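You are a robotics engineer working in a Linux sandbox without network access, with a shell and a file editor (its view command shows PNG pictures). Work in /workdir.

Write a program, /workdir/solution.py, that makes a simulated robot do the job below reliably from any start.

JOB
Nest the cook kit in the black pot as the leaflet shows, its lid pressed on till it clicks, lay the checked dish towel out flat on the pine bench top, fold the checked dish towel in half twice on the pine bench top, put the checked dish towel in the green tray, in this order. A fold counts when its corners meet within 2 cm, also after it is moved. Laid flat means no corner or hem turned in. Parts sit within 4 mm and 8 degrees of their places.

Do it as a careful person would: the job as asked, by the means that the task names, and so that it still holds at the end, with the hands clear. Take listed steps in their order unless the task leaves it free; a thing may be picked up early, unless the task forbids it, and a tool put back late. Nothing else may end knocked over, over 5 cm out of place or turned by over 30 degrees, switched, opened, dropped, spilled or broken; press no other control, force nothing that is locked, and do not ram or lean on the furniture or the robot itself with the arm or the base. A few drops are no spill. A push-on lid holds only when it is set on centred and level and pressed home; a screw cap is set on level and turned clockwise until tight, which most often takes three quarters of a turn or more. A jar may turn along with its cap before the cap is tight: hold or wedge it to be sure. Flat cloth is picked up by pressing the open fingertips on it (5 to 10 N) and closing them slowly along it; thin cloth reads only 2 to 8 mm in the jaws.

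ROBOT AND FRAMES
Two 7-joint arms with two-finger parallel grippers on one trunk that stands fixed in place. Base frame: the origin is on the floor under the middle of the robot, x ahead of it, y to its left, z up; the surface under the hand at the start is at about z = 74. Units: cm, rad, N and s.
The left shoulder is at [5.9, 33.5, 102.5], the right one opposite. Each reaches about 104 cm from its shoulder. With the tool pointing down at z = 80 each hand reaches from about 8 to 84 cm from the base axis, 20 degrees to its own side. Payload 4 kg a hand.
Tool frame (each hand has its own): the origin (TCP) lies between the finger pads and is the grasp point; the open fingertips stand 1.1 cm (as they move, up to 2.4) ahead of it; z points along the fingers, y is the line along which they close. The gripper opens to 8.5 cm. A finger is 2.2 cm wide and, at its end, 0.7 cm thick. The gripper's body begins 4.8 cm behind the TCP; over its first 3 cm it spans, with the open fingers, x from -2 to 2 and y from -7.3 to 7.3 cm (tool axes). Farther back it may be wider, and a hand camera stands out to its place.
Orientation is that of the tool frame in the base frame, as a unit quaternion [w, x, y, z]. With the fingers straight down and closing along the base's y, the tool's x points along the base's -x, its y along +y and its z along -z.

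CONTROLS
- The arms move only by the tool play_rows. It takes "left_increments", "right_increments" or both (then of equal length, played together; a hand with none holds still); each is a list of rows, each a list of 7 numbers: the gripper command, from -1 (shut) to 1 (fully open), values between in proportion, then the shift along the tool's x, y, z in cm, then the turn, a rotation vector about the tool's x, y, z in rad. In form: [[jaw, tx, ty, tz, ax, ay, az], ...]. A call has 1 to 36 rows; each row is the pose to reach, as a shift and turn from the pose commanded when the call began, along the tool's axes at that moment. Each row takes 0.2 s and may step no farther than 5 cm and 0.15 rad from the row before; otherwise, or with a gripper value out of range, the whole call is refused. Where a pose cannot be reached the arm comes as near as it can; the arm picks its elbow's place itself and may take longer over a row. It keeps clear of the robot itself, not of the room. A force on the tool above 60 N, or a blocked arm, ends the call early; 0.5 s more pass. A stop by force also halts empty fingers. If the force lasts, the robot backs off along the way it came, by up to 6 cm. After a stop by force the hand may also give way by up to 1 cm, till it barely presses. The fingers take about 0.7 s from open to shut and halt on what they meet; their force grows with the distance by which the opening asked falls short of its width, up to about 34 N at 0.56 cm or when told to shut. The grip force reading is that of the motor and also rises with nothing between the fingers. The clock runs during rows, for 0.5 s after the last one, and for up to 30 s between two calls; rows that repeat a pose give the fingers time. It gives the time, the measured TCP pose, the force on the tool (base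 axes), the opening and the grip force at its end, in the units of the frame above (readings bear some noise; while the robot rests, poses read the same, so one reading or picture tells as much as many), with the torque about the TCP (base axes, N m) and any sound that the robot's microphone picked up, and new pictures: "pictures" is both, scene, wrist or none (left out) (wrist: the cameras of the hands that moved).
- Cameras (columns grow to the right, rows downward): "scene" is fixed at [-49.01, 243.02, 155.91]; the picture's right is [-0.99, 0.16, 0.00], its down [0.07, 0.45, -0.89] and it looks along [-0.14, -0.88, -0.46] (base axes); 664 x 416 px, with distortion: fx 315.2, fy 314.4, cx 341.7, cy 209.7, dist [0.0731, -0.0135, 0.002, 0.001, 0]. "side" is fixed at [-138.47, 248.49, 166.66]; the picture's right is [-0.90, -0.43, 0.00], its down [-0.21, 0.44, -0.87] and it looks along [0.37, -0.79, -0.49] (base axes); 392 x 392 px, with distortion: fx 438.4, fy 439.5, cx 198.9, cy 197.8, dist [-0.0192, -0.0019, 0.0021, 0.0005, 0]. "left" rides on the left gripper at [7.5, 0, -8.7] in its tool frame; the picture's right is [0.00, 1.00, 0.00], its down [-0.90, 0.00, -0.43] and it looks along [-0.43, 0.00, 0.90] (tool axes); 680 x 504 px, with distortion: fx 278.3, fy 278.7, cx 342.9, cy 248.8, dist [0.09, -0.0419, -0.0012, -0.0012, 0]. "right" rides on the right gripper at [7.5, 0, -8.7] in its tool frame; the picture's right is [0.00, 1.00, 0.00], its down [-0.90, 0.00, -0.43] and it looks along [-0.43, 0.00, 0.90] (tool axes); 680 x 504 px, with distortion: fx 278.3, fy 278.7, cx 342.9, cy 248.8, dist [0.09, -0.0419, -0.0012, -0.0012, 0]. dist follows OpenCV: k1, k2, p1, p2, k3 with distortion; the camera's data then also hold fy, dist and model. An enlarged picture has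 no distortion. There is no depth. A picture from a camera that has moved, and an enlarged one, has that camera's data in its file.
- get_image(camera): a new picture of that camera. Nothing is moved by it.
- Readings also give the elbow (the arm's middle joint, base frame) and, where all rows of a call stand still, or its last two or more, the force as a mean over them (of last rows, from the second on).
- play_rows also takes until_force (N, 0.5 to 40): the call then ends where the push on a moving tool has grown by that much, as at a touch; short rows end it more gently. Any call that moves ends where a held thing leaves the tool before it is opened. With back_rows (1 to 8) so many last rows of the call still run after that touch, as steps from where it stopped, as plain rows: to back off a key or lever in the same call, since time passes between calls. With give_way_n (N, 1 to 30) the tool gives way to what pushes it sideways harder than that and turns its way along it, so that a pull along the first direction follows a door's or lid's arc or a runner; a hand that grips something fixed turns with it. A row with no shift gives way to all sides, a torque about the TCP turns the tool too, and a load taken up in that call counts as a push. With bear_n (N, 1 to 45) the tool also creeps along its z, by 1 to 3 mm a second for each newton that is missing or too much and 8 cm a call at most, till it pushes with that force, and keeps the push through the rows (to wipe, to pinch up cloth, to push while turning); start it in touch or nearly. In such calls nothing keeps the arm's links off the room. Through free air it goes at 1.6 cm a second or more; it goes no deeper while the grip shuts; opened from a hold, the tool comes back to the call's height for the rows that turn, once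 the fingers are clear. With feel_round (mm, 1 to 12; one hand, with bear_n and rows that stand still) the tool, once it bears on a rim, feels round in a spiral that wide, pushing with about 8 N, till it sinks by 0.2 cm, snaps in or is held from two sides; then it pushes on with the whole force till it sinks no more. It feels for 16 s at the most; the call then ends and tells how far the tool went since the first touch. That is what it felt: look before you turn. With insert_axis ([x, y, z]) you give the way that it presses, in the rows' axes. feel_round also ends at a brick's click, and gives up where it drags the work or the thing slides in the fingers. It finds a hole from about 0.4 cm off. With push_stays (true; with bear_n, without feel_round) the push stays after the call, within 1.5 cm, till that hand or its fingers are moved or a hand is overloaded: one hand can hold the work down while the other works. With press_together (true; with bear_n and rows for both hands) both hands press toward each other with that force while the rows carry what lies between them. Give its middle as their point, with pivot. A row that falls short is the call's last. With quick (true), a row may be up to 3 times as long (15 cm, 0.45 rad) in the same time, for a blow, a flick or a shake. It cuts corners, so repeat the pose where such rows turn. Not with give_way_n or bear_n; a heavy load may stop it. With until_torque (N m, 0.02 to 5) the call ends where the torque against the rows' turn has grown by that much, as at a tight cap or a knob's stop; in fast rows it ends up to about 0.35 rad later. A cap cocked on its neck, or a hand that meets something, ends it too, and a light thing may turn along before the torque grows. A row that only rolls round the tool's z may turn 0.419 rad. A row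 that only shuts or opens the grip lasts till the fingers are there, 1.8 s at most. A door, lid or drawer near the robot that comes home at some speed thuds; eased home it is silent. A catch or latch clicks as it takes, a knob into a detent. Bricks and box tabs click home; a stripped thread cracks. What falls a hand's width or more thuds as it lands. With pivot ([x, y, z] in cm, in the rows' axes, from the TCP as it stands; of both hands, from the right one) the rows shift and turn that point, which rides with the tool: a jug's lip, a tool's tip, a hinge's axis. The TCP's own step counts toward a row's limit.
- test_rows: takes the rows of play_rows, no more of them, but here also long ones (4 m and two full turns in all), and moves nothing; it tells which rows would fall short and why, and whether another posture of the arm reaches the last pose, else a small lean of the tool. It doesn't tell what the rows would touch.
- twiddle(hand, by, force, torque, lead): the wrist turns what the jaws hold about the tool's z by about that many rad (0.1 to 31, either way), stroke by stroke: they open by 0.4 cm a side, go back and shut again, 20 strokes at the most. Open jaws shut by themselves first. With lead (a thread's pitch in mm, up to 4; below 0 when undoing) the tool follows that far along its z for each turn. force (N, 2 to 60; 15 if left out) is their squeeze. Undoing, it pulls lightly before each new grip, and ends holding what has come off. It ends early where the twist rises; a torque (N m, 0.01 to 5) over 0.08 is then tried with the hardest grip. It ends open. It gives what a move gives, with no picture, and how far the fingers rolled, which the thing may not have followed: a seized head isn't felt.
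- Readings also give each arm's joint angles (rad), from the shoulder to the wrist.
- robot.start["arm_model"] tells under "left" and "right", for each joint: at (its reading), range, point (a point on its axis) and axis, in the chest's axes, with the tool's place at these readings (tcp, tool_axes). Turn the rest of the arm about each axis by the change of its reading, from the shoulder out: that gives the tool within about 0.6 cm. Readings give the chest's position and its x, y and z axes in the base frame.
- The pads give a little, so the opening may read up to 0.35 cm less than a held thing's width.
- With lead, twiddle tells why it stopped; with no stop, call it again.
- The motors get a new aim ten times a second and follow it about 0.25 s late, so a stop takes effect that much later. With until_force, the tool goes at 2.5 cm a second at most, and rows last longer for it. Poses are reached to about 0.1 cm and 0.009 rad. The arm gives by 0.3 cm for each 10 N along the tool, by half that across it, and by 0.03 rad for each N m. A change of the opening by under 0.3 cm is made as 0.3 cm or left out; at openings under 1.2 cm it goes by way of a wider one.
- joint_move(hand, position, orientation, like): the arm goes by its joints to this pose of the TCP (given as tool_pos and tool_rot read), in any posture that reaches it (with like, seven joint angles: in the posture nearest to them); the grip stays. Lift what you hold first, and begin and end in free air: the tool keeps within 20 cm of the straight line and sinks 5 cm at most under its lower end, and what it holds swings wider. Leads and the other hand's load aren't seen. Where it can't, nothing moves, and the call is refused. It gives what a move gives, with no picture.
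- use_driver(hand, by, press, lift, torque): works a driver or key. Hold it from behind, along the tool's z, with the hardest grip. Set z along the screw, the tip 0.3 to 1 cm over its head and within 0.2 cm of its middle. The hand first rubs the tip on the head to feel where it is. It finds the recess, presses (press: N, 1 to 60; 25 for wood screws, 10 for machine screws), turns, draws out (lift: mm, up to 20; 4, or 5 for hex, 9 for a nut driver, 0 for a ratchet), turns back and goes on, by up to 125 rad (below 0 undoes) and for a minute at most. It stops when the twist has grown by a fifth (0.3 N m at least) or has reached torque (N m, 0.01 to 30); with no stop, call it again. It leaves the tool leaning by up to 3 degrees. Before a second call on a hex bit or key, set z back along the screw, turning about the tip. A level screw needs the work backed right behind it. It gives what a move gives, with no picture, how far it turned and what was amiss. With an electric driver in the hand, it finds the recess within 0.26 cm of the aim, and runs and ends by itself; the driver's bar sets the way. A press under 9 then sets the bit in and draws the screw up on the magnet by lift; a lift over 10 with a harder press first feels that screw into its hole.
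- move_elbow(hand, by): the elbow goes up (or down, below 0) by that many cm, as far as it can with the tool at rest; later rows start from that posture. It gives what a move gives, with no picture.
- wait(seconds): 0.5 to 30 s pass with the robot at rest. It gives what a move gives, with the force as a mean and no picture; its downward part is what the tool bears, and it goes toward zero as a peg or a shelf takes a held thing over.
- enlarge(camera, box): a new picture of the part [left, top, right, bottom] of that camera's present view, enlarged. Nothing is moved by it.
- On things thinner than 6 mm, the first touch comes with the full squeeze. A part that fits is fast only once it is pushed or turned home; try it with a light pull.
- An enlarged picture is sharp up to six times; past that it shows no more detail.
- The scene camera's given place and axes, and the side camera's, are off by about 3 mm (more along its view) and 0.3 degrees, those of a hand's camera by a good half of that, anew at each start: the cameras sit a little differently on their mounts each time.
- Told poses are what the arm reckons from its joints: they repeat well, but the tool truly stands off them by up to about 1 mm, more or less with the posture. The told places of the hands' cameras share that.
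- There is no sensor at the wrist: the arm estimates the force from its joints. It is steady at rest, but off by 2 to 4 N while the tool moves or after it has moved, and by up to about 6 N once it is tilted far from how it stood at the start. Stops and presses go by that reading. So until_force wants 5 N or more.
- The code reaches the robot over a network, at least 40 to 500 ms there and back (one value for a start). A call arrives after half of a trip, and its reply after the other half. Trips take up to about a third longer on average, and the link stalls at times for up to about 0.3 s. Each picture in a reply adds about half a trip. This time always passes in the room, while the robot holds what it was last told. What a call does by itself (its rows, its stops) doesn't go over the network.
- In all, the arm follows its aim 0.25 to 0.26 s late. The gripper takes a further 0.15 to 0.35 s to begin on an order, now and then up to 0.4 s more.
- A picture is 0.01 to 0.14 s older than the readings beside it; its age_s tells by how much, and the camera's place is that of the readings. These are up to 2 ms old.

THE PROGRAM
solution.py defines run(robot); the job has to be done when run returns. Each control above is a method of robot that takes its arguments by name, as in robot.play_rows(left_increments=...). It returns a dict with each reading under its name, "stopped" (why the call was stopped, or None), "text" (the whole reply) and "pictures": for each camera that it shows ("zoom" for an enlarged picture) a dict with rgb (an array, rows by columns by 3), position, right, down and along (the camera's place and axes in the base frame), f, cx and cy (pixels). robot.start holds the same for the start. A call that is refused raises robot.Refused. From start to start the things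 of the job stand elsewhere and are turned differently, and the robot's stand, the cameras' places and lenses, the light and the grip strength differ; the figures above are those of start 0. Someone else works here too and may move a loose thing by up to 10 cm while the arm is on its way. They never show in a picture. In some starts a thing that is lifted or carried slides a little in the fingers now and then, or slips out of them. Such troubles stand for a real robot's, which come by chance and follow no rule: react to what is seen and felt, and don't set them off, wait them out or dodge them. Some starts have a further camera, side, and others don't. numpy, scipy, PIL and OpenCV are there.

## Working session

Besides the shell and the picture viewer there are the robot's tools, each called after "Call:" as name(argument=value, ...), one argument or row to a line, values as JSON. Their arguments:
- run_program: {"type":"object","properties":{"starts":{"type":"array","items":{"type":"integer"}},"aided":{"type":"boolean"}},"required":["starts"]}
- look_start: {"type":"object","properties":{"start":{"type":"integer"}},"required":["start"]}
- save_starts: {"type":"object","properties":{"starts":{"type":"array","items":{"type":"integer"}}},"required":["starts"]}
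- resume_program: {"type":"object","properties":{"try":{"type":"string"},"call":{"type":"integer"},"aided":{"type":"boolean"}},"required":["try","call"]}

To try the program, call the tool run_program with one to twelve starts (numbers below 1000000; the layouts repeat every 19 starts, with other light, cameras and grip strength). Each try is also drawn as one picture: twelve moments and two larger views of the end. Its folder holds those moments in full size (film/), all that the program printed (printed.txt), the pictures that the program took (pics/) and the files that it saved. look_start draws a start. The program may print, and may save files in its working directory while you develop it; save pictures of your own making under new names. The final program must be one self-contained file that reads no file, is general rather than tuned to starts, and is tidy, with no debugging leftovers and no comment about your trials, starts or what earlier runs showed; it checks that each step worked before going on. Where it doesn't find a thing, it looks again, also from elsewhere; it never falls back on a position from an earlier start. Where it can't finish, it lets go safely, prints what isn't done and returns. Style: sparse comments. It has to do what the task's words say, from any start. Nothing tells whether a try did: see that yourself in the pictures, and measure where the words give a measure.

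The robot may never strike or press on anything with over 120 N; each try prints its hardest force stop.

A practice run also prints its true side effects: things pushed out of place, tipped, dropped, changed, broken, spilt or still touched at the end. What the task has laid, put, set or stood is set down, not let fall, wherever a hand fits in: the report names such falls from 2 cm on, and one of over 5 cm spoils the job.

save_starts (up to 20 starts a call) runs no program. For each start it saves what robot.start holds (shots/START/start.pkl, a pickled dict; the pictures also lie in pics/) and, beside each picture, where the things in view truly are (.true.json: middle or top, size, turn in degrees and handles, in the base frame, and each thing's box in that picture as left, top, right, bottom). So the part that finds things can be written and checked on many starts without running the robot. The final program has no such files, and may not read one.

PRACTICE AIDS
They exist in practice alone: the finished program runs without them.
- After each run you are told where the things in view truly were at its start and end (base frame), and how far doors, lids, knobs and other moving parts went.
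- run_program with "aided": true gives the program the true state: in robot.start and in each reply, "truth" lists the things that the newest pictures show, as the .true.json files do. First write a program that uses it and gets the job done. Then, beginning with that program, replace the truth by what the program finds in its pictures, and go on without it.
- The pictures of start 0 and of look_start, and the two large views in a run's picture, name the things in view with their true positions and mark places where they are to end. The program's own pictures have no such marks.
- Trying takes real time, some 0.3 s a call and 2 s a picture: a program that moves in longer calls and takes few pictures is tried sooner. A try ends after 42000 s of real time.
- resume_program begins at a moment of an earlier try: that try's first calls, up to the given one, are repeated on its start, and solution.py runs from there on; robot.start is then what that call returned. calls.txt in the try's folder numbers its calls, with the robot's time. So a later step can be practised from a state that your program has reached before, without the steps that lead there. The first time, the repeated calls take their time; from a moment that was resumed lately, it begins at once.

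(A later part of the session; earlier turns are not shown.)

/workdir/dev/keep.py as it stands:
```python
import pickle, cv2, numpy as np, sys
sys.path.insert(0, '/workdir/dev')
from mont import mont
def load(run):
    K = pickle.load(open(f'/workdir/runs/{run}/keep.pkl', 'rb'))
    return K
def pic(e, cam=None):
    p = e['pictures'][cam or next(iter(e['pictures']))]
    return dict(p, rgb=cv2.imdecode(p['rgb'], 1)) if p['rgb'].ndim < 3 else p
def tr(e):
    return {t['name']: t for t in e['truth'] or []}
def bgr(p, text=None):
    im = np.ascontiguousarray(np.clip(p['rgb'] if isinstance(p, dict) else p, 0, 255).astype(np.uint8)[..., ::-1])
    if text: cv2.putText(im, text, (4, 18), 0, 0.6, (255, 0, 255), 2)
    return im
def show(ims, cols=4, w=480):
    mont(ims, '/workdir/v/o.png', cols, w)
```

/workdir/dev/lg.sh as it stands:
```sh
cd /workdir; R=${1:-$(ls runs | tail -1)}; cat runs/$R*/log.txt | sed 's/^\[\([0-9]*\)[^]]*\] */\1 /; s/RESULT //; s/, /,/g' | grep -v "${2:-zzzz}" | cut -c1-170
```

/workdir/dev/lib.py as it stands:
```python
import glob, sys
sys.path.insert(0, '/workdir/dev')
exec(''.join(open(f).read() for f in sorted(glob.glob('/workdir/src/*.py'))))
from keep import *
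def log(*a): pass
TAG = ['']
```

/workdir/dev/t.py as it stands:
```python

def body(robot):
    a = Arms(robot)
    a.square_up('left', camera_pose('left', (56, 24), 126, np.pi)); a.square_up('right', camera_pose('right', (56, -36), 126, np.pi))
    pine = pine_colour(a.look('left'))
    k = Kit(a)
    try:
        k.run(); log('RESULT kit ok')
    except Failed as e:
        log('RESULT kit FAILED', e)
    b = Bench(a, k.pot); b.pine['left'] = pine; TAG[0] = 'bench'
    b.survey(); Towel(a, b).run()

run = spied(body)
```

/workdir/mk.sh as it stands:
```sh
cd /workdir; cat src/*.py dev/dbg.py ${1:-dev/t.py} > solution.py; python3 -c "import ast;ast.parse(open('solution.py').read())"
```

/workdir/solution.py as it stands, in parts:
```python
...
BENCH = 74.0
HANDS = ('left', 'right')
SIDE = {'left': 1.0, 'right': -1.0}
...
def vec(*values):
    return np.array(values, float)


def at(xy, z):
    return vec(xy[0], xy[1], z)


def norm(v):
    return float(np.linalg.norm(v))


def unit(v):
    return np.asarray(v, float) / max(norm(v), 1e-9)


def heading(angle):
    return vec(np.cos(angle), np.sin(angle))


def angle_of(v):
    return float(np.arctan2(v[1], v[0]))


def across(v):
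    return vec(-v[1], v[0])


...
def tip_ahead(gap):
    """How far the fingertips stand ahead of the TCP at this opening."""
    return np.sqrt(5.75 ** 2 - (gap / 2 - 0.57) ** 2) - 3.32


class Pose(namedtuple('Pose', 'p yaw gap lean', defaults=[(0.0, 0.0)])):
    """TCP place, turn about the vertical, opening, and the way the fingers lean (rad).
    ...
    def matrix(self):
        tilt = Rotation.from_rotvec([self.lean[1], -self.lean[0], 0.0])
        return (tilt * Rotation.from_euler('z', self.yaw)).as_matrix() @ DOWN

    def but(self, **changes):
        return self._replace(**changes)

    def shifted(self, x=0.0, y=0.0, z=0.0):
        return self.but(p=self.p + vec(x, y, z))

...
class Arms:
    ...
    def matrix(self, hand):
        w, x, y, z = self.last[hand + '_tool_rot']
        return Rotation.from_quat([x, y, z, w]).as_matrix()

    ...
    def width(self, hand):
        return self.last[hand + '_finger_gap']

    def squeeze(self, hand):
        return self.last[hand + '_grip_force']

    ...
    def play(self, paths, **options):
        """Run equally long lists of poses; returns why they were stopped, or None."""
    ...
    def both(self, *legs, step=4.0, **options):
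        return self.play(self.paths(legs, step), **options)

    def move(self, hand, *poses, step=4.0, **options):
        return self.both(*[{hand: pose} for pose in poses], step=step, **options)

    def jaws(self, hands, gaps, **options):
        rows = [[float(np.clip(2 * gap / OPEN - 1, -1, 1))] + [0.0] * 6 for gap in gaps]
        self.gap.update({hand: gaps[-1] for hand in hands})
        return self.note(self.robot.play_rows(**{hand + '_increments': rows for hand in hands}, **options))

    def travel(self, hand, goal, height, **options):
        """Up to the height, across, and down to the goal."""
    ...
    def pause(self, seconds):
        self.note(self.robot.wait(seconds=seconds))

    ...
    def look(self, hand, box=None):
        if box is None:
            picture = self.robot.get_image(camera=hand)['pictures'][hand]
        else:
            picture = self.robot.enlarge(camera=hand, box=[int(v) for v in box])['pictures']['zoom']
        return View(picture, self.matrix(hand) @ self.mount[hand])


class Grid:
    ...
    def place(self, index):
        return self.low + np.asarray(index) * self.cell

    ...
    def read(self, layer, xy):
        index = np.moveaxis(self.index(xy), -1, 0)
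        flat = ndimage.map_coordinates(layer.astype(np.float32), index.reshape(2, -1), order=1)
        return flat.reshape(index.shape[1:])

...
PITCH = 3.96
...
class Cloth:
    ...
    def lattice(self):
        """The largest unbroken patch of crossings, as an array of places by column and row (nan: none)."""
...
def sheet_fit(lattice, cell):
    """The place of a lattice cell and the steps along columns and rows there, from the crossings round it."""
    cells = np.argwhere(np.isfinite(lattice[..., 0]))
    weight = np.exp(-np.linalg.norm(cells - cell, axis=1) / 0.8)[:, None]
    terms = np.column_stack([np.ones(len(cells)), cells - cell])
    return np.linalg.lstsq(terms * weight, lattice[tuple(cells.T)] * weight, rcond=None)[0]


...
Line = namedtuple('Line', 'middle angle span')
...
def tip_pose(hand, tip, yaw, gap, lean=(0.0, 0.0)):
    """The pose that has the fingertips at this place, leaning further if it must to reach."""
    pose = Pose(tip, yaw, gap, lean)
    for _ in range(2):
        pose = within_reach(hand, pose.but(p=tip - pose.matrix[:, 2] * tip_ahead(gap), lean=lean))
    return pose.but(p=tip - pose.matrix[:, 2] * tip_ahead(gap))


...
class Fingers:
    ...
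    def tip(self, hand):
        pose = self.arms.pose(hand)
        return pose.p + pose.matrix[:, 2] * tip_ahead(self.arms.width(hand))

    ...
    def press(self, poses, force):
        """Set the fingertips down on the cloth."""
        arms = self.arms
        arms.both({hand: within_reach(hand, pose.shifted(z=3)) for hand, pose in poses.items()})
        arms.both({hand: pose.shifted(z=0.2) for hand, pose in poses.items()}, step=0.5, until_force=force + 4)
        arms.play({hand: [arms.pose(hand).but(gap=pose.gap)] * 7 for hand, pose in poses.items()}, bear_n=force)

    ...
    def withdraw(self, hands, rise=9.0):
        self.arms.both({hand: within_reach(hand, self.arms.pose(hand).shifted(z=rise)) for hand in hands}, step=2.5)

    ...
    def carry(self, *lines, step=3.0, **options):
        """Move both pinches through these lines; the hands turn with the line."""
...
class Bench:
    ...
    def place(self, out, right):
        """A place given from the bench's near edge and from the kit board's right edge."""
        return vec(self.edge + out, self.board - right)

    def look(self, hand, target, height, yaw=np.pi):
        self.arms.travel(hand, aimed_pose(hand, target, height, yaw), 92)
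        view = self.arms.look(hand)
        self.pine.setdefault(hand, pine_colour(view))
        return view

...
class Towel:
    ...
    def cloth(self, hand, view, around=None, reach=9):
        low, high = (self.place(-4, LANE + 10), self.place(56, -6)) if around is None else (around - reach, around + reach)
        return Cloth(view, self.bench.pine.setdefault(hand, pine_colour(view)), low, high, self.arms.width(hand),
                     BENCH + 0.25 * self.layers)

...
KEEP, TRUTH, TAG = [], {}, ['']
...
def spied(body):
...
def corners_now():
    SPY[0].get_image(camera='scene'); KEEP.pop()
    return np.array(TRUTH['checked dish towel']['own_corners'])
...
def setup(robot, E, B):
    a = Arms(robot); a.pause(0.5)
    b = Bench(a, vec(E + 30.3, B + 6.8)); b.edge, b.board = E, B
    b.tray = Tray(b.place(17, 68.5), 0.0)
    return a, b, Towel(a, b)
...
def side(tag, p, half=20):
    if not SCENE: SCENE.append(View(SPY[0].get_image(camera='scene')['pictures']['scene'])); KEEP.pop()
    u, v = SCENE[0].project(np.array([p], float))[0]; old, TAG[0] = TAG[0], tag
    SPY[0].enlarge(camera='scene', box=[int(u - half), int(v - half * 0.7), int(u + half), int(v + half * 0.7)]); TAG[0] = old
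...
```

```bash
cd /workdir && cat src/f_bench.py src/b_see.py; cat dev/raw.py dev/crop.py
```

```text
# ---------------------------------------------------------------- the bench and the tray

TRAY_SIDE, TRAY_RIM, TRAY_FLOOR = 29.0, BENCH + 3.0, BENCH + 0.4
LANE = 54.0

Tray = namedtuple('Tray', 'centre turn')


def find_tray(view, pine):
    """The middle and turn of what the picture shows of the green tray, and whether that is all of it."""
    grid = Grid((5, -105), (95, 10), 0.2)
    colours, seen = view.sample(grid.points(TRAY_RIM))
    tint = tints(colours, pine)
    green = seen & (tint[..., BLUE] < -0.08) & (tint[..., RED] < -0.22)
    labels, _ = ndimage.label(ndimage.binary_opening(green, iterations=2))
    cells = grid.xy[labels == np.bincount(labels[labels > 0], minlength=2)[1:].argmax() + 1]
    if len(cells) * grid.cell ** 2 < 100:
        return None, False
    centre, sides, degrees = cv2.minAreaRect(cells.astype(np.float32))
    log('  tray', centre, sides, wrap(degrees, 0, 90), 'true', TRUTH.get('camp tray', {}).get('top'), TRUTH.get('camp tray', {}).get('yaw'))
    tray = Tray(vec(*centre), wrap(np.radians(degrees), 0.0, np.pi / 2))
    return tray, max(abs(side - TRAY_SIDE) for side in sides) < 1.6


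def brightening(view, pine, grid, axis):
    """The change of lightness across each line of the grid, as a median along the line."""
    colours, seen = view.sample(grid.points(BENCH))
    light = np.where(seen, tints(colours, pine)[..., LIGHT], np.nan)
    change = np.roll(light, -3, axis) - np.roll(light, 3, axis)
    profile = np.median(np.nan_to_num(change), axis=1 - axis)
    profile[:3] = profile[-3:] = 0
    return ndimage.uniform_filter1d(profile, 3)


class Bench:
    """Knows the free part of the bench top, and slides the tray out of it and back."""

    def __init__(self, arms, pot):
        self.arms, self.pot = arms, pot
        self.pine = {}
        self.tray = self.home = None

    def place(self, out, right):
        """A place given from the bench's near edge and from the kit board's right edge."""
        return vec(self.edge + out, self.board - right)

    def look(self, hand, target, height, yaw=np.pi):
        self.arms.travel(hand, aimed_pose(hand, target, height, yaw), 92)
        view = self.arms.look(hand)
        self.pine.setdefault(hand, pine_colour(view))
        return view

    def survey(self):
        """Find the bench's near edge and the board's right edge."""
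        for target in (vec(40, -16), vec(34, -6), vec(46, -24)):
            view = self.look('right', self.pot * vec(0, 1) + target, 126)
            grid = Grid((12, self.pot[1] - 40), (42, self.pot[1] - 4), 0.25)
            rise = brightening(view, self.pine['right'], grid, 0)
            self.edge = grid.xy[np.flatnonzero(rise > 0.2).max(initial=3) - 3, 0, 0]
            grid = Grid((self.edge + 6, self.pot[1] - 26), (self.edge + 30, self.pot[1] + 10), 0.25)
            fall = -brightening(view, self.pine['right'], grid, 1)
            self.board = grid.xy[0, np.argmax(fall > 0.6 * fall.max()) + 3, 1]
            log('bench', self.edge, self.board, rise.max(), fall.max(), 'pot says', self.pot - vec(30.3, 6.8))
            if rise.max() > 0.2 and fall.max() > 0.13:
                return
        raise Failed('the free part of the bench is not found')

    def locate_tray(self, guess):
        for offset in ((0, 0), (0, 0), (0, 0), (0, -12), (0, 0), (6, 12), (0, 0)):
            aim = guess + offset
            tray, whole = find_tray(self.look('right', aim, 126), self.pine['right'])
            if whole and norm(tray.centre - aim) < 7:
                return tray
            guess = tray.centre if tray else guess
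        raise Failed('the tray is not found')

    @staticmethod
    def rim_grip(tray, gap):
        """The right hand's pose astride the middle of the tray's left rim."""
        rim = tray.centre + across(heading(tray.turn)) * (TRAY_SIDE / 2 - 0.2)
        return Pose(at(rim, TRAY_RIM - 1.6 + tip_ahead(0.0)), tray.turn + np.pi, gap)

    def slide_tray(self, goal):
        """Take the tray by its rim and slide it to the goal."""
        arms = self.arms
        for _ in range(6):
            self.tray = tray = self.locate_tray(self.tray.centre)
            if norm(tray.centre - goal.centre) < 1.5 and abs(tray.turn - goal.turn) < 0.08:
                return
            grip = self.rim_grip(tray, 3.0)
            arms.travel('right', within_reach('right', grip.shifted(z=3)), 88)
            if not arms.move('right', within_reach('right', grip), step=0.5, until_force=7):
                arms.jaws(['right'], [0.0] * 2)
                log('  rim', arms.width('right'), arms.squeeze('right'))
                if 0.12 < arms.width('right') < 1.0:
                    self.home = self.home or tray
                    stages = [Tray(tray.centre + (goal.centre - tray.centre) * vec(min(2 * t, 1), t),
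                                   tray.turn + (goal.turn - tray.turn) * t) for t in (0.5, 1.0)]
                    arms.move('right', *[within_reach('right', self.rim_grip(stage, 0.0)) for stage in stages], step=1.5)
                    self.tray = goal
                arms.jaws(['right'], [1.6] * 2)
            arms.move('right', within_reach('right', arms.pose('right').shifted(z=8)))
        raise Failed('the tray does not slide')

    def bring_tray(self, right):
        """Set the tray square at the bench's edge, its left rim this far from the board."""
        self.tray = self.tray or Tray(self.place(20, 55), 0.0)
        self.slide_tray(Tray(self.place(TRAY_SIDE / 2 + 2.5, right + TRAY_SIDE / 2), 0.0))

    def return_tray(self):
        if self.home:
            self.slide_tray(self.home)


class Grid:
    """A square-celled map of a level patch; rows run along x, columns along y."""

    def __init__(self, low, high, cell):
        self.low, self.cell = np.asarray(low, float), cell
        self.shape = tuple(np.ceil((np.asarray(high) - self.low) / cell).astype(int))
        self.xy = self.place(np.moveaxis(np.indices(self.shape), 0, -1))

    def place(self, index):
        return self.low + np.asarray(index) * self.cell

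    def index(self, xy):
        return (np.asarray(xy)[..., :2] - self.low) / self.cell

    def points(self, z):
        return np.dstack([self.xy, np.full(self.shape, z)])

    def read(self, layer, xy):
        index = np.moveaxis(self.index(xy), -1, 0)
        flat = ndimage.map_coordinates(layer.astype(np.float32), index.reshape(2, -1), order=1)
        return flat.reshape(index.shape[1:])

    def peak(self, layer):
        return self.place(np.unravel_index(layer.argmax(), self.shape)), float(layer.max())

    def distance(self, xy):
        return np.linalg.norm(self.xy - xy, axis=-1)

    def disc(self, outer, inner=-1.0):
        """Offsets of a kernel's cells, and weights that average over a ring."""
        reach = int(np.ceil(outer / self.cell)) + 1
        offsets = np.moveaxis(np.mgrid[-reach:reach + 1, -reach:reach + 1], 0, -1) * self.cell
        radius = np.linalg.norm(offsets, axis=-1)
        weight = np.clip(np.minimum(outer - radius, radius - inner) / self.cell + 0.5, 0, 1)
        return offsets, (weight / weight.sum()).astype(np.float32)

    def ring_mean(self, layer, outer, inner=-1.0):
        return correlate(layer, self.disc(outer, inner)[1])


def correlate(layer, kernel):
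    return cv2.filter2D(layer.astype(np.float32), -1, kernel.astype(np.float32), borderType=cv2.BORDER_CONSTANT)


def blur(layer, sigma):
    return cv2.GaussianBlur(layer.astype(np.float32), (0, 0), sigma)


def ramp(value, low, high):
    return np.clip((value - low) / (high - low), 0, 1)


def log_colour(colours):
    return np.log(colours + 14.0)


LIGHT, RED, BLUE = range(3)


def tints(colours, reference):
    """Lightness, redness and blueness against a reference colour."""
    change = log_colour(colours) - reference
    return np.stack([change.mean(-1), change[..., 0] - change[..., 1], change[..., 2] - change[..., 1]], -1)


def pine_colour(view):
    """The colour of the bench top in this picture: the brighter, warmer part of what lies level with it."""
    points = Grid((25, -80), (80, 55), 1.0).points(BENCH)
    colours, seen = view.sample(points)
    colours = log_colour(colours[seen & view.past_fingers(points)])
    warmth = colours[:, 0] - colours[:, 2]
    colours = colours[warmth >= np.percentile(warmth, 30)]
    lightness = colours.mean(1)
    return np.median(colours[lightness >= np.median(lightness)], axis=0)


def edge_field(colours, seen, soft=0.035):
    """Edge direction as a doubled angle, of length near 1 on a clear edge."""
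    smooth = blur(log_colour(colours), 0.8)
    dx, dy = np.gradient(smooth, axis=(0, 1))
    xx, yy, xy = (blur((a * b).mean(-1), 0.8) for a, b in ((dx, dx), (dy, dy), (dx, dy)))
    scale = seen / (xx + yy + soft ** 2)
    return (xx - yy) * scale, 2 * xy * scale


def circle_evidence(grid, colours, seen, radius):
    """For each cell, how much of a circle round it lies on edges that run along it."""
    cosine, sine = edge_field(colours, seen)
    offsets, weight = grid.disc(radius + 0.1, radius - 0.1)
    angle = 2 * np.arctan2(offsets[..., 1], offsets[..., 0])
    return correlate(cosine, weight * np.cos(angle)) + correlate(sine, weight * np.sin(angle))


Circle = namedtuple('Circle', 'centre radius support')


def fit_circle(view, centre, z, radius, reach=0.5, spread=0.0, bright=False):
    """The level circle that best fits the edges (or bright lines) near a guess; support is 0 to 1."""
    spokes = heading(np.linspace(0, 2 * np.pi, 120, endpoint=False)).T
    cell = 0.02
    for span in (reach, 0.12):
        margin = 1.5 * span + spread + 0.4
        radii = np.arange(radius - margin, radius + margin, cell)
        ring = centre + spokes[:, None] * radii[None, :, None]
        colours, seen = view.sample(np.dstack([ring, np.full(ring.shape[:2], z)]))
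        smooth = ndimage.gaussian_filter(log_colour(colours), (0.7, 0.05 / cell, 0), mode=('wrap', 'nearest', 'nearest'))
        if bright:
            light = smooth.mean(-1)
            strength = np.maximum(light - ndimage.grey_opening(light, (1, int(0.4 / cell))), 0) * 6 * seen
        else:
            strength = np.sqrt((np.gradient(smooth, cell, axis=1) ** 2).mean(-1)) * seen
        strength /= strength + 1.2
        steps = np.linspace(-span, span, 25)
        shifts = np.stack(np.meshgrid(steps, steps), -1).reshape(-1, 2)
        best = Circle(centre, radius, -1.0)
        for size in radius + np.arange(-spread, spread + 1e-6, 0.01):
            where = (size + shifts @ spokes.T - radii[0]) / cell
            rays = np.broadcast_to(np.arange(len(spokes)), where.shape)
            scores = ndimage.map_coordinates(strength, [rays, where], order=1).mean(1)
            if scores.max() > best.support:
                best = Circle(centre + shifts[scores.argmax()], size, float(scores.max()))
        centre = best.centre
    return best
"""raw.py RUN cols width [indices]"""
exec(open('/workdir/dev/tops.py').read().split("if __name__")[0])
R = sorted(os.listdir('/workdir/runs'))[-1] if sys.argv[1] == '-' else sys.argv[1]
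K = load(R); I = eval('[' + sys.argv[4] + ']') if len(sys.argv) > 4 else range(len(K)); w = int(sys.argv[3]); ims = []
for i in I:
    if i < len(K) and K[i]["pictures"] and K[i]["tag"]:
        im = bgr(pic(K[i])); ims.append(label(cv2.resize(im, (w, im.shape[0] * w // im.shape[1]), interpolation=cv2.INTER_AREA), f'{i} {K[i]["tag"]}'))
sheet(ims, int(sys.argv[2]))
"""crop.py cols scale l t r b RUN:i ..."""
exec(open('/workdir/dev/tops.py').read().split("if __name__")[0])
import glob
cols, sc = int(sys.argv[1]), float(sys.argv[2]); l, t, r, b = map(float, sys.argv[3:7]); ims = []
for x in sys.argv[7:]:
    R, I = x.split(':'); R = os.path.basename(sorted(glob.glob('/workdir/runs/' + R + '*'))[-1]); K = load(R)
    for i in eval('[' + I + ']'):
        im = bgr(pic(K[i])); h, w = im.shape[:2]; im = im[int(t * h):int(b * h), int(l * w):int(r * w)]
        ims.append(label(cv2.resize(im, None, fx=sc, fy=sc, interpolation=cv2.INTER_AREA), f'{R[:3]}:{i} {K[i]["tag"]}'))
sheet(ims, cols)
```

```bash
cd /workdir && sed -n 205,235p runs/072_start120/calls.txt; grep -n "RESULT\|towel" runs/072_start120/log.txt | cut -c1-200 | sed -n 1,40p; ls runs/072_start120 runs/072_start120/film; cat dev/tops.py
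```

```text
205 434.2 s get_image
206 439.6 s play_rows
207 441.3 s play_rows
208 441.6 s get_image
209 444.0 s play_rows
210 445.9 s play_rows
211 449.8 s play_rows
212 450.2 s get_image
213 450.9 s get_image
214 452.4 s play_rows
215 454.6 s play_rows
216 456.9 s play_rows
217 461.9 s play_rows
218 463.0 s play_rows
219 468.2 s play_rows
220 469.3 s play_rows
221 471.0 s wait
222 471.4 s get_image
223 476.7 s play_rows
224 479.2 s play_rows
225 479.6 s get_image
226 481.5 s play_rows
227 483.1 s play_rows
228 484.8 s play_rows
229 488.3 s play_rows
230 492.2 s play_rows
231 492.6 s get_image
232 496.7 s play_rows
233 497.1 s get_image
234 497.8 s get_image
235 499.4 s play_rows
43:[125 229s p32] RESULT kit ok
48:[141 262s p36] state towel 54,-30,0.1 48,-18,0.1 58,-6,0.1 48,-20,3.8 0.16 top 8.4 sides 11.6 12.9 15.2 17.5
51:[156 302s p38] tip towel 24,-13,0.1 36,-8,0.1 40,10,23.1 41,5,12.8 0.25 top 27.3 sides 27.8 12.5 30.2 11.5
54:[166 330s p39] stretched towel 40,-50,35.3 41,-27,10.7 46,-0,34.9 44,-11,25.1 0.12 top 39.0 sides 40.4 33.3 36.5 14.5
55:[173 346s p40] tips towel 27,-49,6.4 50,-27,0.4 31,2,1.0 35,-11,0.4 0.42 top 7.1 sides 39.3 32.2 34.2 13.6
61:[192 400s p41] RESULT lay 0 1 back 0.97 top 1.1 42.9 34.3 42.6 34.9
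62:[195 410s p42] state towel 68,-36,1.1 67,-2,0.1 24,-2,0.1 25,-37,0.1 0.97 top 1.1 sides 42.9 34.3 42.6 34.9
65:[196 410s p42] RESULT flat shear 0.43 diag [55.27, 54.74]
70:[210 446s p46] RESULT pick gap1 4.80
73:[213 450s p48] RESULT aim back [-0.53, -0.35]
75:[222 471s p48] RESULT hang bottom-top L [-1.8, 0.2, -0.3] R [-0.6, 0.8, -0.3]
76:[225 479s p48] RESULT laid bottom-top L [0.4, -0.3, -0.1] R [0.1, -0.7, -0.1]
77:[231 492s p49] state towel 29,-40,0.1 29,-4,0.1 29,-4,0.2 29,-39,0.2 0.50 top 1.1 sides 0.7 35.7 0.5 35.2
79:[231 492s p49] RESULT fold1 bottom-top L [0.4, -0.2, -0.1] R [0.1, -0.7, -0.1]
85:[244 528s p51] RESULT hang [[-0.8, -1.5, -2.3], [0.4, 0.2, 0.5], [1.6, 0.9, 1.0], [-1.0, 0.2, 0.9]]
87:[247 535s p51] RESULT laid max 4.5 [[0.4, 0.1, -0.2], [-2.9, -1.7, -0.3], [0.9, 0.8, -0.3]]
88:[253 550s p52] state towel 29,-4,0.1 32,-2,0.2 33,-1,0.1 32,-2,0.3 0.27 top 1.9 sides 3.6 3.6 0.9 0.8
90:[254 550s p52] RESULT quartered max 4.4 [[-2.5, -1.4, -0.1], [0.7, 0.2, 0.0], [1.2, 0.9, -0.1], [0.7, 0.3, 0.1]] at [31.6, -2.1, 0.2] top 1.9
95:[270 584s p57] before towel 29,-4,0.1 32,-2,0.2 33,-1,0.1 32,-2,0.3 0.27 top 1.9 sides 3.6 3.6 0.9 0.8
96:[270 584s p57] RESULT pick stow [6.5, 3.6, 9.0]
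100:[279 601s p59] RESULT pinched max 4.3 [[-2.6, -1.3, -0.1], [0.7, 0.2, 0.0], [1.1, 0.9, -0.1], [0.7, 0.3, 0.1]] at [34.3, -2.1, 0.2] top 3.5
101:[285 618s p59] RESULT laid max 4.8 [[-2.7, -1.4, -0.1], [0.7, 0.1, 0.0], [1.4, 1.0, -0.1], [0.5, 0.1, 0.1]] at [34.6, -30.6, 0.6] top 4.3
102:[292 635s p60] RESULT stowed max 4.7 [[-2.4, -1.7, -0.1], [0.7, 0.3, 0.0], [1.3, 1.2, -0.1], [0.4, 0.3, 0.1]] at [31.0, -32.2, 0.6] top 3.6
106:[308 664s p65] stack towel 33,-49,0.5 36,-46,0.6 36,-46,0.5 35,-46,0.7 0.27 top 3.2 sides 3.5 3.7 1.0 1.2
107:[309 664s p65] RESULT final max 4.6 [[-2.1, -2.0, -0.1], [0.7, 0.4, 0.0], [1.1, 1.3, -0.1], [0.4, 0.4, 0.1]] at [35.0, -46.8, 0.6] top 3.2
runs/072_start120:
calls.txt
film
film.png
keep.pkl
log.txt
pics
printed.txt
solution.py

runs/072_start120/film:
00_0s.png
01_42s.png
02_66s.png
03_105s.png
04_155s.png
05_218s.png
06_273s.png
07_388s.png
08_480s.png
09_581s.png
10_618s.png
11_666s.png
"""Rectified views of a run's pictures: tops.py RUN [cols] [first] [last] [x0 x1 y0 y1]"""
import os
exec(open('/workdir/dev/lib.py').read())
def top(e, box=(16, 80, -55, 10), cell=0.2, marks=True):
    cam = next(iter(e['pictures'])); v = View(pic(e, cam))
    g = Grid((box[0], box[2]), (box[1], box[3]), cell)
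    c, seen = v.sample(g.points(74.2)); im = bgr(c * seen[..., None])
    for p in tr(e).get('checked dish towel', {}).get('own_corners', []) if marks else []:
        i = g.index(p); cv2.circle(im, (int(i[1]), int(i[0])), 3, (0, 0, 255), 1)
    return np.ascontiguousarray(im[::-1, ::-1])
def sheet(ims, cols, out='/workdir/v/o.png'):
    h = max(i.shape[0] for i in ims); w = max(i.shape[1] for i in ims)
    ims = [np.pad(i, ((0, h - i.shape[0] + 2), (0, w - i.shape[1] + 2), (0, 0))) for i in ims]
    while len(ims) % cols: ims.append(ims[0] * 0)
    cv2.imwrite(out, np.vstack([np.hstack(ims[i:i + cols]) for i in range(0, len(ims), cols)]))
def label(im, text):
    cv2.putText(im, text, (3, 13), 0, 0.45, (255, 0, 255), 1); return im
if __name__ == '__main__':
    A = sys.argv[1:]
    R = sorted(os.listdir('/workdir/runs'))[-1] if A[0] == '-' else A[0]
    K = load(R); lo, hi = (int(A[2]), int(A[3])) if len(A) > 3 else (0, 999)
    box = tuple(map(float, A[4:8])) if len(A) > 7 else (16, 80, -55, 10)
    cell = float(A[8]) if len(A) > 8 else 0.25
    sheet([label(top(e, box, cell), f'{i} {e["tag"]}') for i, e in enumerate(K) if lo <= i <= hi and e['tag']], int(A[1]))
```

View /workdir/start0/pics/000_side.png

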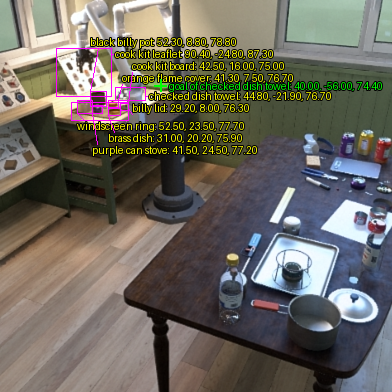

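```bash
cd /workdir && cat > dev/t_v1.py <<'EOF'

def claim(name, n):
    for i in range(n):
        try:
            os.mkdir('/tmp/claim_%s_%d' % (name, i)); return i
        except FileExistsError: pass
    return _random.SystemRandom().randrange(n)
def close_on(a, ways, gap, press, rows, pin=1.0):
    paths = {}
    for h, way in ways.items():
        here = a.pose(h)
        paths[h] = [here.but(p=here.p - here.matrix[:, 2] * (tip_ahead(n) - tip_ahead(here.gap)) + at(way * pin * (here.gap - n) / 2, 0), gap=n)
                    for n in [*np.linspace(here.gap, gap, rows + 1)[1:], gap]]
    a.play(paths, **({'bear_n': press} if press else {})); a.gap.update(dict.fromkeys(ways, gap))
def lay_askew(t, y, theta, over):
    a, f, E = t.arms, t.fingers, t.bench.edge; here = f.line()
    end = vec(E - over + 17.8 * np.sin(theta) + 20.3 * np.cos(theta), y); on = heading(theta)
    def line(back, z, turn=1.0): return Line(at(end - on * back, z), np.pi / 2 + theta * turn, here.span)
    back = (end[0] - E + 3) / on[0]
    f.carry(line(back, here.middle[2] - 7, 0.0), line(7, BENCH + 4), line(1, BENCH + 1.5), line(0, BENCH + 0.8), step=1.5)
    a.jaws(HANDS, [2.0] * 2)
    a.both({h: a.pose(h).shifted(*on * 2.6) for h in HANDS}, step=0.7)
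    f.withdraw(HANDS)
def body(robot):
    V = dict(press=9, d=4.7, row=4.3, H=10, lean=0.8, gap=5.5, depth=1.5, below=2.0, zend=2.0, theta=0.2, over=3.2, y=-22, short=0.0); V.update(VARIANTS[claim(NAME, len(VARIANTS))]); print(V)
    a, b, t = setup(robot, *EB); f = t.fingers; t.layers = 2; a.gap.update(left=0.0, right=0.0); E = EB[0]
    lay_askew(t, V['y'], V['theta'], V['over'])
    TAG[0] = 'state'; cloth = t.look(t.place(10, 22), 118); lattice = cloth.lattice(); print(lattice.shape)
    if lattice[4, -1, 0] < lattice[4, 0, 0]: lattice = lattice[:, ::-1]
    if lattice[0, 2, 1] < lattice[-1, 2, 1]: lattice = lattice[::-1]
    C0 = corners_now(); print(np.round(C0 - vec(E, 0, 74), 1).tolist())
    def snap(tag, hands=('left',), box=(200, 150, 480, 360)):
        TAG[0] = tag
        for h in hands: a.look(h, box)
        print(tag, np.round(corners_now() - vec(*C0[np.argmin(C0[:, 1]), :2], 74), 1).tolist(), np.round([a.width(h) for h in HANDS], 2), np.round([a.squeeze(h) for h in HANDS]))
    spot = lambda c, r: sheet_fit(lattice, (c, r))[0]
    m, s = spot(-0.5, V['row']), spot(8.5, V['row']); way = unit(s - m); on = across(way); gap = V['d'] + 0.7
    yaws = {h: angle_of(way) + np.pi / 2 * SIDE[h] for h in HANDS}
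    pose = tip_pose('right', at(m + way * (V['d'] - gap / 2), BENCH + 0.3), yaws['right'], gap, way * 0.04 - on * 0.08)
    corner = spot(-0.5, -0.5); print('corner', corner - vec(E, 0), way)
    inset = (E - 1.55 - corner[0] - way[0] * V['depth']) / on[0]; hem = corner + on * inset; print('inset', inset)
    def scoop(depth, z, gap, lean=V['lean']):
        p = Pose(vec(0, 0, 0), yaws['left'], gap, way * lean); M = p.matrix; up = M[:, 1] * np.sign(M[2, 1])
        return p.but(p=at(hem + way * depth, BENCH + z) + up * gap / 2 - M[:, 2] * tip_ahead(gap))
    g = V['gap']
    a.travel('right', pose.shifted(x=6, y=-12, z=16), 90)
    print(a.move('left', scoop(-2, 14, g, 0.3), scoop(-2, 4, g), step=3.0), np.round(a.pose('left').p - scoop(-2, 4, g).p, 1), np.round(a.pose('left').lean, 2), a.last['left_elbow']); snap('above')
    print(a.move('left', scoop(-1.5, -V['below'], g), step=0.8, until_force=7)); snap('before'); side('before', at(hem, 76), 25)
    print(a.move('left', scoop(V['depth'], -V['below'], g), step=0.6, until_force=7)); snap('in')
    a.play({'left': [scoop(V['depth'] + 0.3 * k, -V['below'] + (V['below'] + 1.0) * k, g * (1 - k)) for k in np.linspace(0, 1, 8)[1:]] + [scoop(V['depth'] + 0.3, 1.0, 0)] * 3}); snap('shut')
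    a.move('right', pose.shifted(z=10), pose.shifted(z=5))
    f.press({'right': pose}, V['press']); close_on(a, {'right': way}, 0.0, V['press'], 8)
    a.move('right', a.pose('right').shifted(z=0.4))
    if a.squeeze('right') < 15: a.jaws(['right'], [a.width('right') + 0.35, 0, 0, 0])
    r0, l0 = f.tip('right'), f.tip('left')
    ends = {'left': spot(8.5, -0.5 + inset / PITCH) - way * (V['depth'] + 0.3 + V['short']), 'right': s - way * (V['d'] + 0.4 * V['zend'])}
    starts = {'left': l0, 'right': r0}
    def leg(s, z, lean=0.2):
        out = {}
        for h in HANDS:
            L = norm(ends[h] - starts[h][:2]); w = unit(ends[h] - starts[h][:2])
            out[h] = tip_pose(h, at(starts[h][:2] + w * (s if s >= 0 else L + s), BENCH + z), yaws[h], 0.0, way * lean + on * 0.05 if h == 'left' else -on * 0.25)
        return out
    H = V['H']
    print(a.both(leg(4, 8, 0.5), leg(H - 2, H, 0.3), leg(-14, H), step=1.5)); snap('top')
    print(a.both(leg(-H + 2, H - 2), leg(-2, V['zend'] + 2), leg(-0.01, V['zend']), step=1.0)); snap('down', HANDS)
    close_on(a, dict.fromkeys(HANDS, way), 6.0, 0, 6, -1.0); a.pause(0.5); snap('open')
    f.withdraw(HANDS)
    TAG[0] = 'end'; t.layers = 4; t.look(ends['left'] + vec(8, 5), 106); a.look('right', (170, 0, 510, 252)); C = corners_now(); print('end max %.1f' % max(norm(p - q) for p in C for q in C), np.round(C - C.mean(0), 1).tolist())
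NAME, EB = 'va', (21.75, 2.0)
VARIANTS = [dict()]
run = spied(body)
EOF
sh mk.sh dev/t_v1.py; python -c "import ast;ast.parse(open('solution.py').read())"
```

```text
(no output)
```

Call:
resume_program(
  try="072_start120",
  call=222,
  aided=true,
)

```text
start 120: the program ran to its end; ended at 560 s after 49 calls; force stops 0; side effects: camp tray was pushed out of place; picture: runs/100_start120/film.png
truly, at the start (base frame, cm): windscreen ring middle [52.2, 21.5, 77.7], turned -166.0 degrees; brass dish middle [29.2, 27.1, 75.9], turned 143.0 degrees; purple can stove middle [41.5, 24.5, 77.2], turned -90.0 degrees; orange flame cover middle [41.3, 7.5, 76.7], turned -90.0 degrees; white fuel measure middle [40.5, 16.2, 75.7], turned -90.0 degrees; billy lid middle [31.3, 10.0, 76.3], turned -90.0 degrees; checked dish towel middle [52.2, -15.7, 76.6], its own corners [[53.8, -29.5, 74.1], [48.5, -17.7, 74.1], [58.5, -6.3, 74.1], [48.2, -20.0, 77.8]], 16% lying open; pine bench top top [61.5, -20.5, 74.0], turned 90.0 degrees; camp tray top [43.7, -54.5, 74.4], turned -82.0 degrees; black billy pot middle [52.3, 8.8, 78.8], turned -90.0 degrees; cook kit board middle [42.5, 16.0, 75.0], turned -90.0 degrees; green tray middle [43.7, -54.5, 75.5], turned -82.0 degrees; cook kit leaflet middle [88.7, -26.8, 87.3], turned -91.0 degrees
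truly, at the end (base frame, cm): windscreen ring middle [52.6, 8.8, 78.0], turned -166.0 degrees; brass dish middle [52.8, 8.7, 76.2], turned 143.0 degrees; purple can stove middle [52.6, 8.6, 77.7], turned -95.0 degrees; orange flame cover middle [52.7, 8.6, 79.7], turned -90.0 degrees; white fuel measure middle [52.7, 8.6, 80.9], turned -89.0 degrees; billy lid middle [52.6, 8.7, 83.4], turned -90.0 degrees; checked dish towel middle [34.3, -28.7, 74.5], its own corners [[26.9, -43.2, 74.1], [28.5, -18.1, 74.1], [26.4, -34.6, 75.6], [26.6, -42.5, 74.2]], 32% lying open; pine bench top top [61.5, -20.5, 74.0], turned 90.0 degrees; camp tray top [38.7, -66.5, 74.4], turned -90.0 degrees; green tray middle [38.7, -66.5, 75.5], turned -90.0 degrees
{'press': 9, 'd': 4.7, 'row': 4.3, 'H': 10, 'lean': 0.8, 'gap': 5.5, 'depth': 1.5, 'below': 2.0, 'zend': 2.0, 'theta': 0.2, 'over': 3.2, 'y': -22, 'short': 0.0}
(9, 5, 2)
[[4.4, -43.5, 0.1], [-2.4, -8.6, -0.9], [-2.9, -8.2, -0.7], [4.1, -42.9, 0.2]]
corner [-3.02190239 -8.24740227] [ 0.20530774 -0.97869747]
inset 1.1892753551925608
out of reach [ 0.1 -0.3  2.6] [ 0.14 -0.64] [15.32, 15.71, 139.69]
above [[0.0, 0.0, 0.1], [-6.8, 34.9, -0.9], [-7.3, 35.3, -0.7], [-0.3, 0.6, 0.2]] [5.53 5.39] [0. 0.]
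out of reach
before [[0.0, 0.0, 0.1], [-6.8, 34.9, -0.9], [-7.3, 35.3, -0.7], [-0.3, 0.6, 0.2]] [5.53 5.39] [0. 0.]
None
in [[0.0, 0.0, 0.1], [-4.8, 33.9, -2.7], [-4.8, 34.1, -3.1], [-0.3, 0.6, 0.2]] [5.53 5.39] [0. 0.]
shut [[0.0, 0.0, 0.1], [-4.8, 33.3, -1.7], [-4.7, 33.6, -2.1], [-0.3, 0.6, 0.2]] [2.97 5.39] [1. 0.]
out of reach
top [[0.7, 0.3, 0.1], [-0.9, 34.0, 0.6], [-4.4, 27.9, 6.9], [0.4, 1.0, 0.2]] [0.21 0.35] [31. 31.]
out of reach
down [[0.7, 0.3, 0.1], [3.1, 26.0, 0.1], [-0.9, 11.3, 6.6], [0.4, 1.0, 0.2]] [0.21 0.35] [31. 31.]
open [[0.7, 0.3, 0.1], [2.3, 25.4, 0.1], [0.2, 8.9, 1.6], [0.4, 1.0, 0.2]] [4.97 5.04] [0. 0.]
end max 25.2 [[-0.2, -8.6, -0.4], [1.4, 16.5, -0.4], [-0.7, 0.0, 1.1], [-0.5, -7.9, -0.3]]
```

```bash
cd /workdir; python dev/raw.py - 4 400; sh dev/lg.sh
```

```text
9 state towel 26,-44,0.1 19,-9,-0.9 19,-8,-0.7 26,-43,0.2 0.51 top 1.3 sides 0.7 35.6 0.7 35.4
13 !! left hand out of reach,approached as far as the arm can: row 2 (row 2: joint 4 at its end (1 is at the shoulder); short by 0.3 cm and 0.017 rad)
16 !! left hand out of reach,approached as far as the arm can: row 3 (row 3: joint 4,7 at its end (1 is at the shoulder); short by 0.8 cm and 0.017 rad)
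24 !! left hand out of reach,approached as far as the arm can: row 3 (row 3: joint 4,7 at its end (1 is at the shoulder); short by 0.5 cm and 0.0 rad)
33 !! left hand out of reach,approached as far as the arm can: row 8 (row 8: joint 7 at its end (1 is at the shoulder); short by 1.1 cm and 0.052 rad)
36 !! left hand out of reach,approached as far as the arm can: row 20 (row 20: the arm would meet the other arm; short by 1.0 cm and 0.017 rad)
40 !! left hand out of reach,approached as far as the arm can: row 5 (row 5: the arm would meet the other arm; short by 0.5 cm and 0.0 rad)
44 !! left hand out of reach,approached as far as the arm can: row 1 (row 1: the arm would meet the other arm; short by 1.8 cm and 0.0 rad)
45 !! left hand out of reach,approached as far as the arm can: row 1 (row 1: the arm would meet the other arm; short by 3.4 cm and 0.0 rad)
47 end towel 27,-43,0.1 28,-18,0.1 26,-35,1.6 27,-42,0.2 0.32 top 3.9 sides 0.8 25.2 16.7 8.0
```

View /workdir/v/o.png

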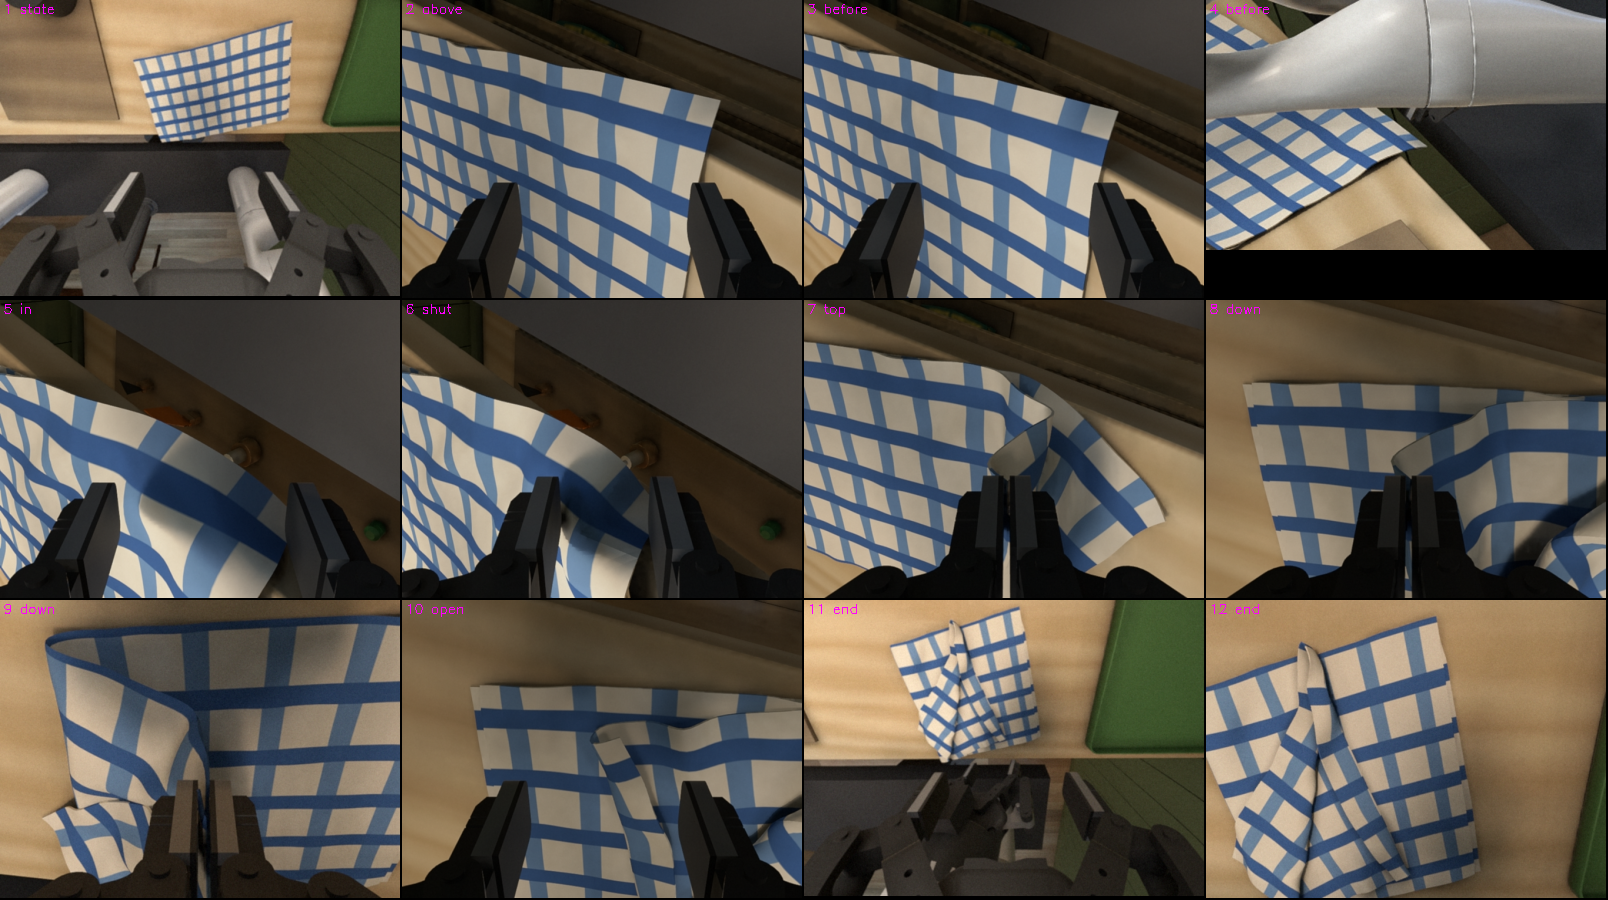

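```bash
cd /workdir && cat dev/lib.py; python - <<'EOF'
import pickle, numpy as np
K = pickle.load(open('runs/100_start120/keep.pkl','rb'))
for i,e in enumerate(K):
    l=e['last']; print(i,e['tag'],np.round(l['left_tool_pos'],1),l['left_joint angles'],l['left_elbow'], l['right_joint angles'])
s=pickle.load(open('shots/0/start.pkl','rb')); import pprint; pprint.pprint(s['arm_model']['left'], width=200)
EOF
```

```text
import glob, sys
sys.path.insert(0, '/workdir/dev')
exec(''.join(open(f).read() for f in sorted(glob.glob('/workdir/src/*.py'))))
from keep import *
def log(*a): pass
TAG = ['']
0  [ 18.5  -6.4 100.2] [1.038, 0.311, -0.298, 1.649, 0.099, 1.196, 0.213] [12.9, 22.31, 142.59] [-0.244, -0.407, 0.068, 2.304, 0.026, 1.239, -1.276]
1 state [ 35.8  20.  103.9] [0.389, 0.061, -0.019, 1.822, 0.0, 1.257, 0.335] [8.61, 32.49, 144.5] [0.302, -0.063, -0.166, 1.765, -0.005, 1.44, -0.466]
2 above [19.7 -6.9 84. ] [1.107, 0.485, -0.037, 2.529, 0.25, -0.529, 1.548] [15.32, 15.71, 139.69] [0.278, 0.428, -0.14, 1.749, 0.089, 1.061, -0.248]
3 before [19.7 -7.1 82.5] [0.316, 1.307, -1.494, 2.527, -0.96, -1.297, 3.068] [44.79, 21.5, 114.01] [0.278, 0.428, -0.14, 1.749, 0.089, 1.061, -0.248]
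4 before [19.7 -7.1 82.5] [0.316, 1.307, -1.494, 2.527, -0.96, -1.297, 3.068] [44.79, 21.5, 114.01] [0.278, 0.428, -0.14, 1.749, 0.089, 1.061, -0.248]
5 in [20.3 -9.9 75.3] [0.368, 1.56, -1.18, 2.519, -0.438, -1.405, 2.981] [45.58, 18.69, 103.48] [0.278, 0.428, -0.14, 1.749, 0.089, 1.061, -0.248]
6 shut [20.2 -9.3 75.7] [0.333, 1.606, -1.25, 2.531, -0.483, -1.424, 3.058] [46.1, 20.19, 101.6] [0.278, 0.428, -0.14, 1.749, 0.089, 1.061, -0.248]
7 top [ 21.2 -14.   84.3] [1.061, 0.522, -0.264, 2.161, -1.344, -0.134, 3.056] [16.6, 15.1, 139.0] [0.307, 0.618, -0.213, 1.754, 0.056, 1.023, -0.326]
8 down [ 24.7 -31.7  84.2] [1.286, 0.89, -0.035, 1.164, 0.082, 0.867, 1.583] [15.72, 1.82, 129.01] [0.079, 0.604, -0.171, 1.803, 0.103, 0.998, -0.094]
9 down [ 24.7 -31.7  84.2] [1.286, 0.89, -0.035, 1.164, 0.082, 0.867, 1.583] [15.72, 1.82, 129.01] [0.079, 0.604, -0.171, 1.803, 0.103, 0.998, -0.094]
10 open [ 25.2 -33.7  84.1] [0.922, 1.199, -1.136, 1.023, 1.173, 1.258, 1.073] [30.3, 2.48, 118.29] [0.031, 0.606, -0.161, 1.808, 0.115, 0.99, -0.045]
11 end [ 25.2 -33.7  85. ] [0.923, 1.187, -1.14, 1.016, 1.164, 1.271, 1.082] [30.1, 2.61, 118.8] [-0.201, -0.023, -0.077, 2.14, -0.007, 1.014, 0.122]
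12 end [ 25.2 -33.7  85. ] [0.923, 1.187, -1.14, 1.016, 1.164, 1.271, 1.082] [30.1, 2.61, 118.8] [-0.201, -0.023, -0.077, 2.14, -0.007, 1.014, 0.122]
{'at': [-0.13998, 0.47927, -0.65799, 1.45805, 0.29636, 1.30516, 2.59984],
 'axis': [[0.0, 0.0, -1.0], [-0.1395, 0.9902, 0.0], [0.4567, 0.0643, 0.8873], [0.4269, 0.8592, -0.282], [0.8269, -0.4972, -0.2628], [0.5152, 0.8571, -0.0003], [-0.0004, -0.0001, -1.0]],
 'point': [[6.0, 33.0, -12.84], [5.93, 33.53, 0.0], [15.44, 35.52, 18.67], [24.78, 36.32, 37.51], [41.74, 25.41, 32.22], [50.49, 20.13, 29.43], [50.48, 20.11, 12.69]],
 'range': [[-3.05433, 3.05433], [-2.19911, 2.19911], [-3.05433, 3.05433], [0.03491, 2.53073], [-3.05433, 3.05433], [-2.04204, 2.04204], [-3.05433, 3.05433]],
 'slides': [False, False, False, False, False, False, False],
 'tcp': [50.47, 20.11, -1.52],
 'tool_axes': [[-1.0, -0.0004, 0.0004], [-0.0004, 1.0, -0.0001], [-0.0004, -0.0001, -1.0]]}
```

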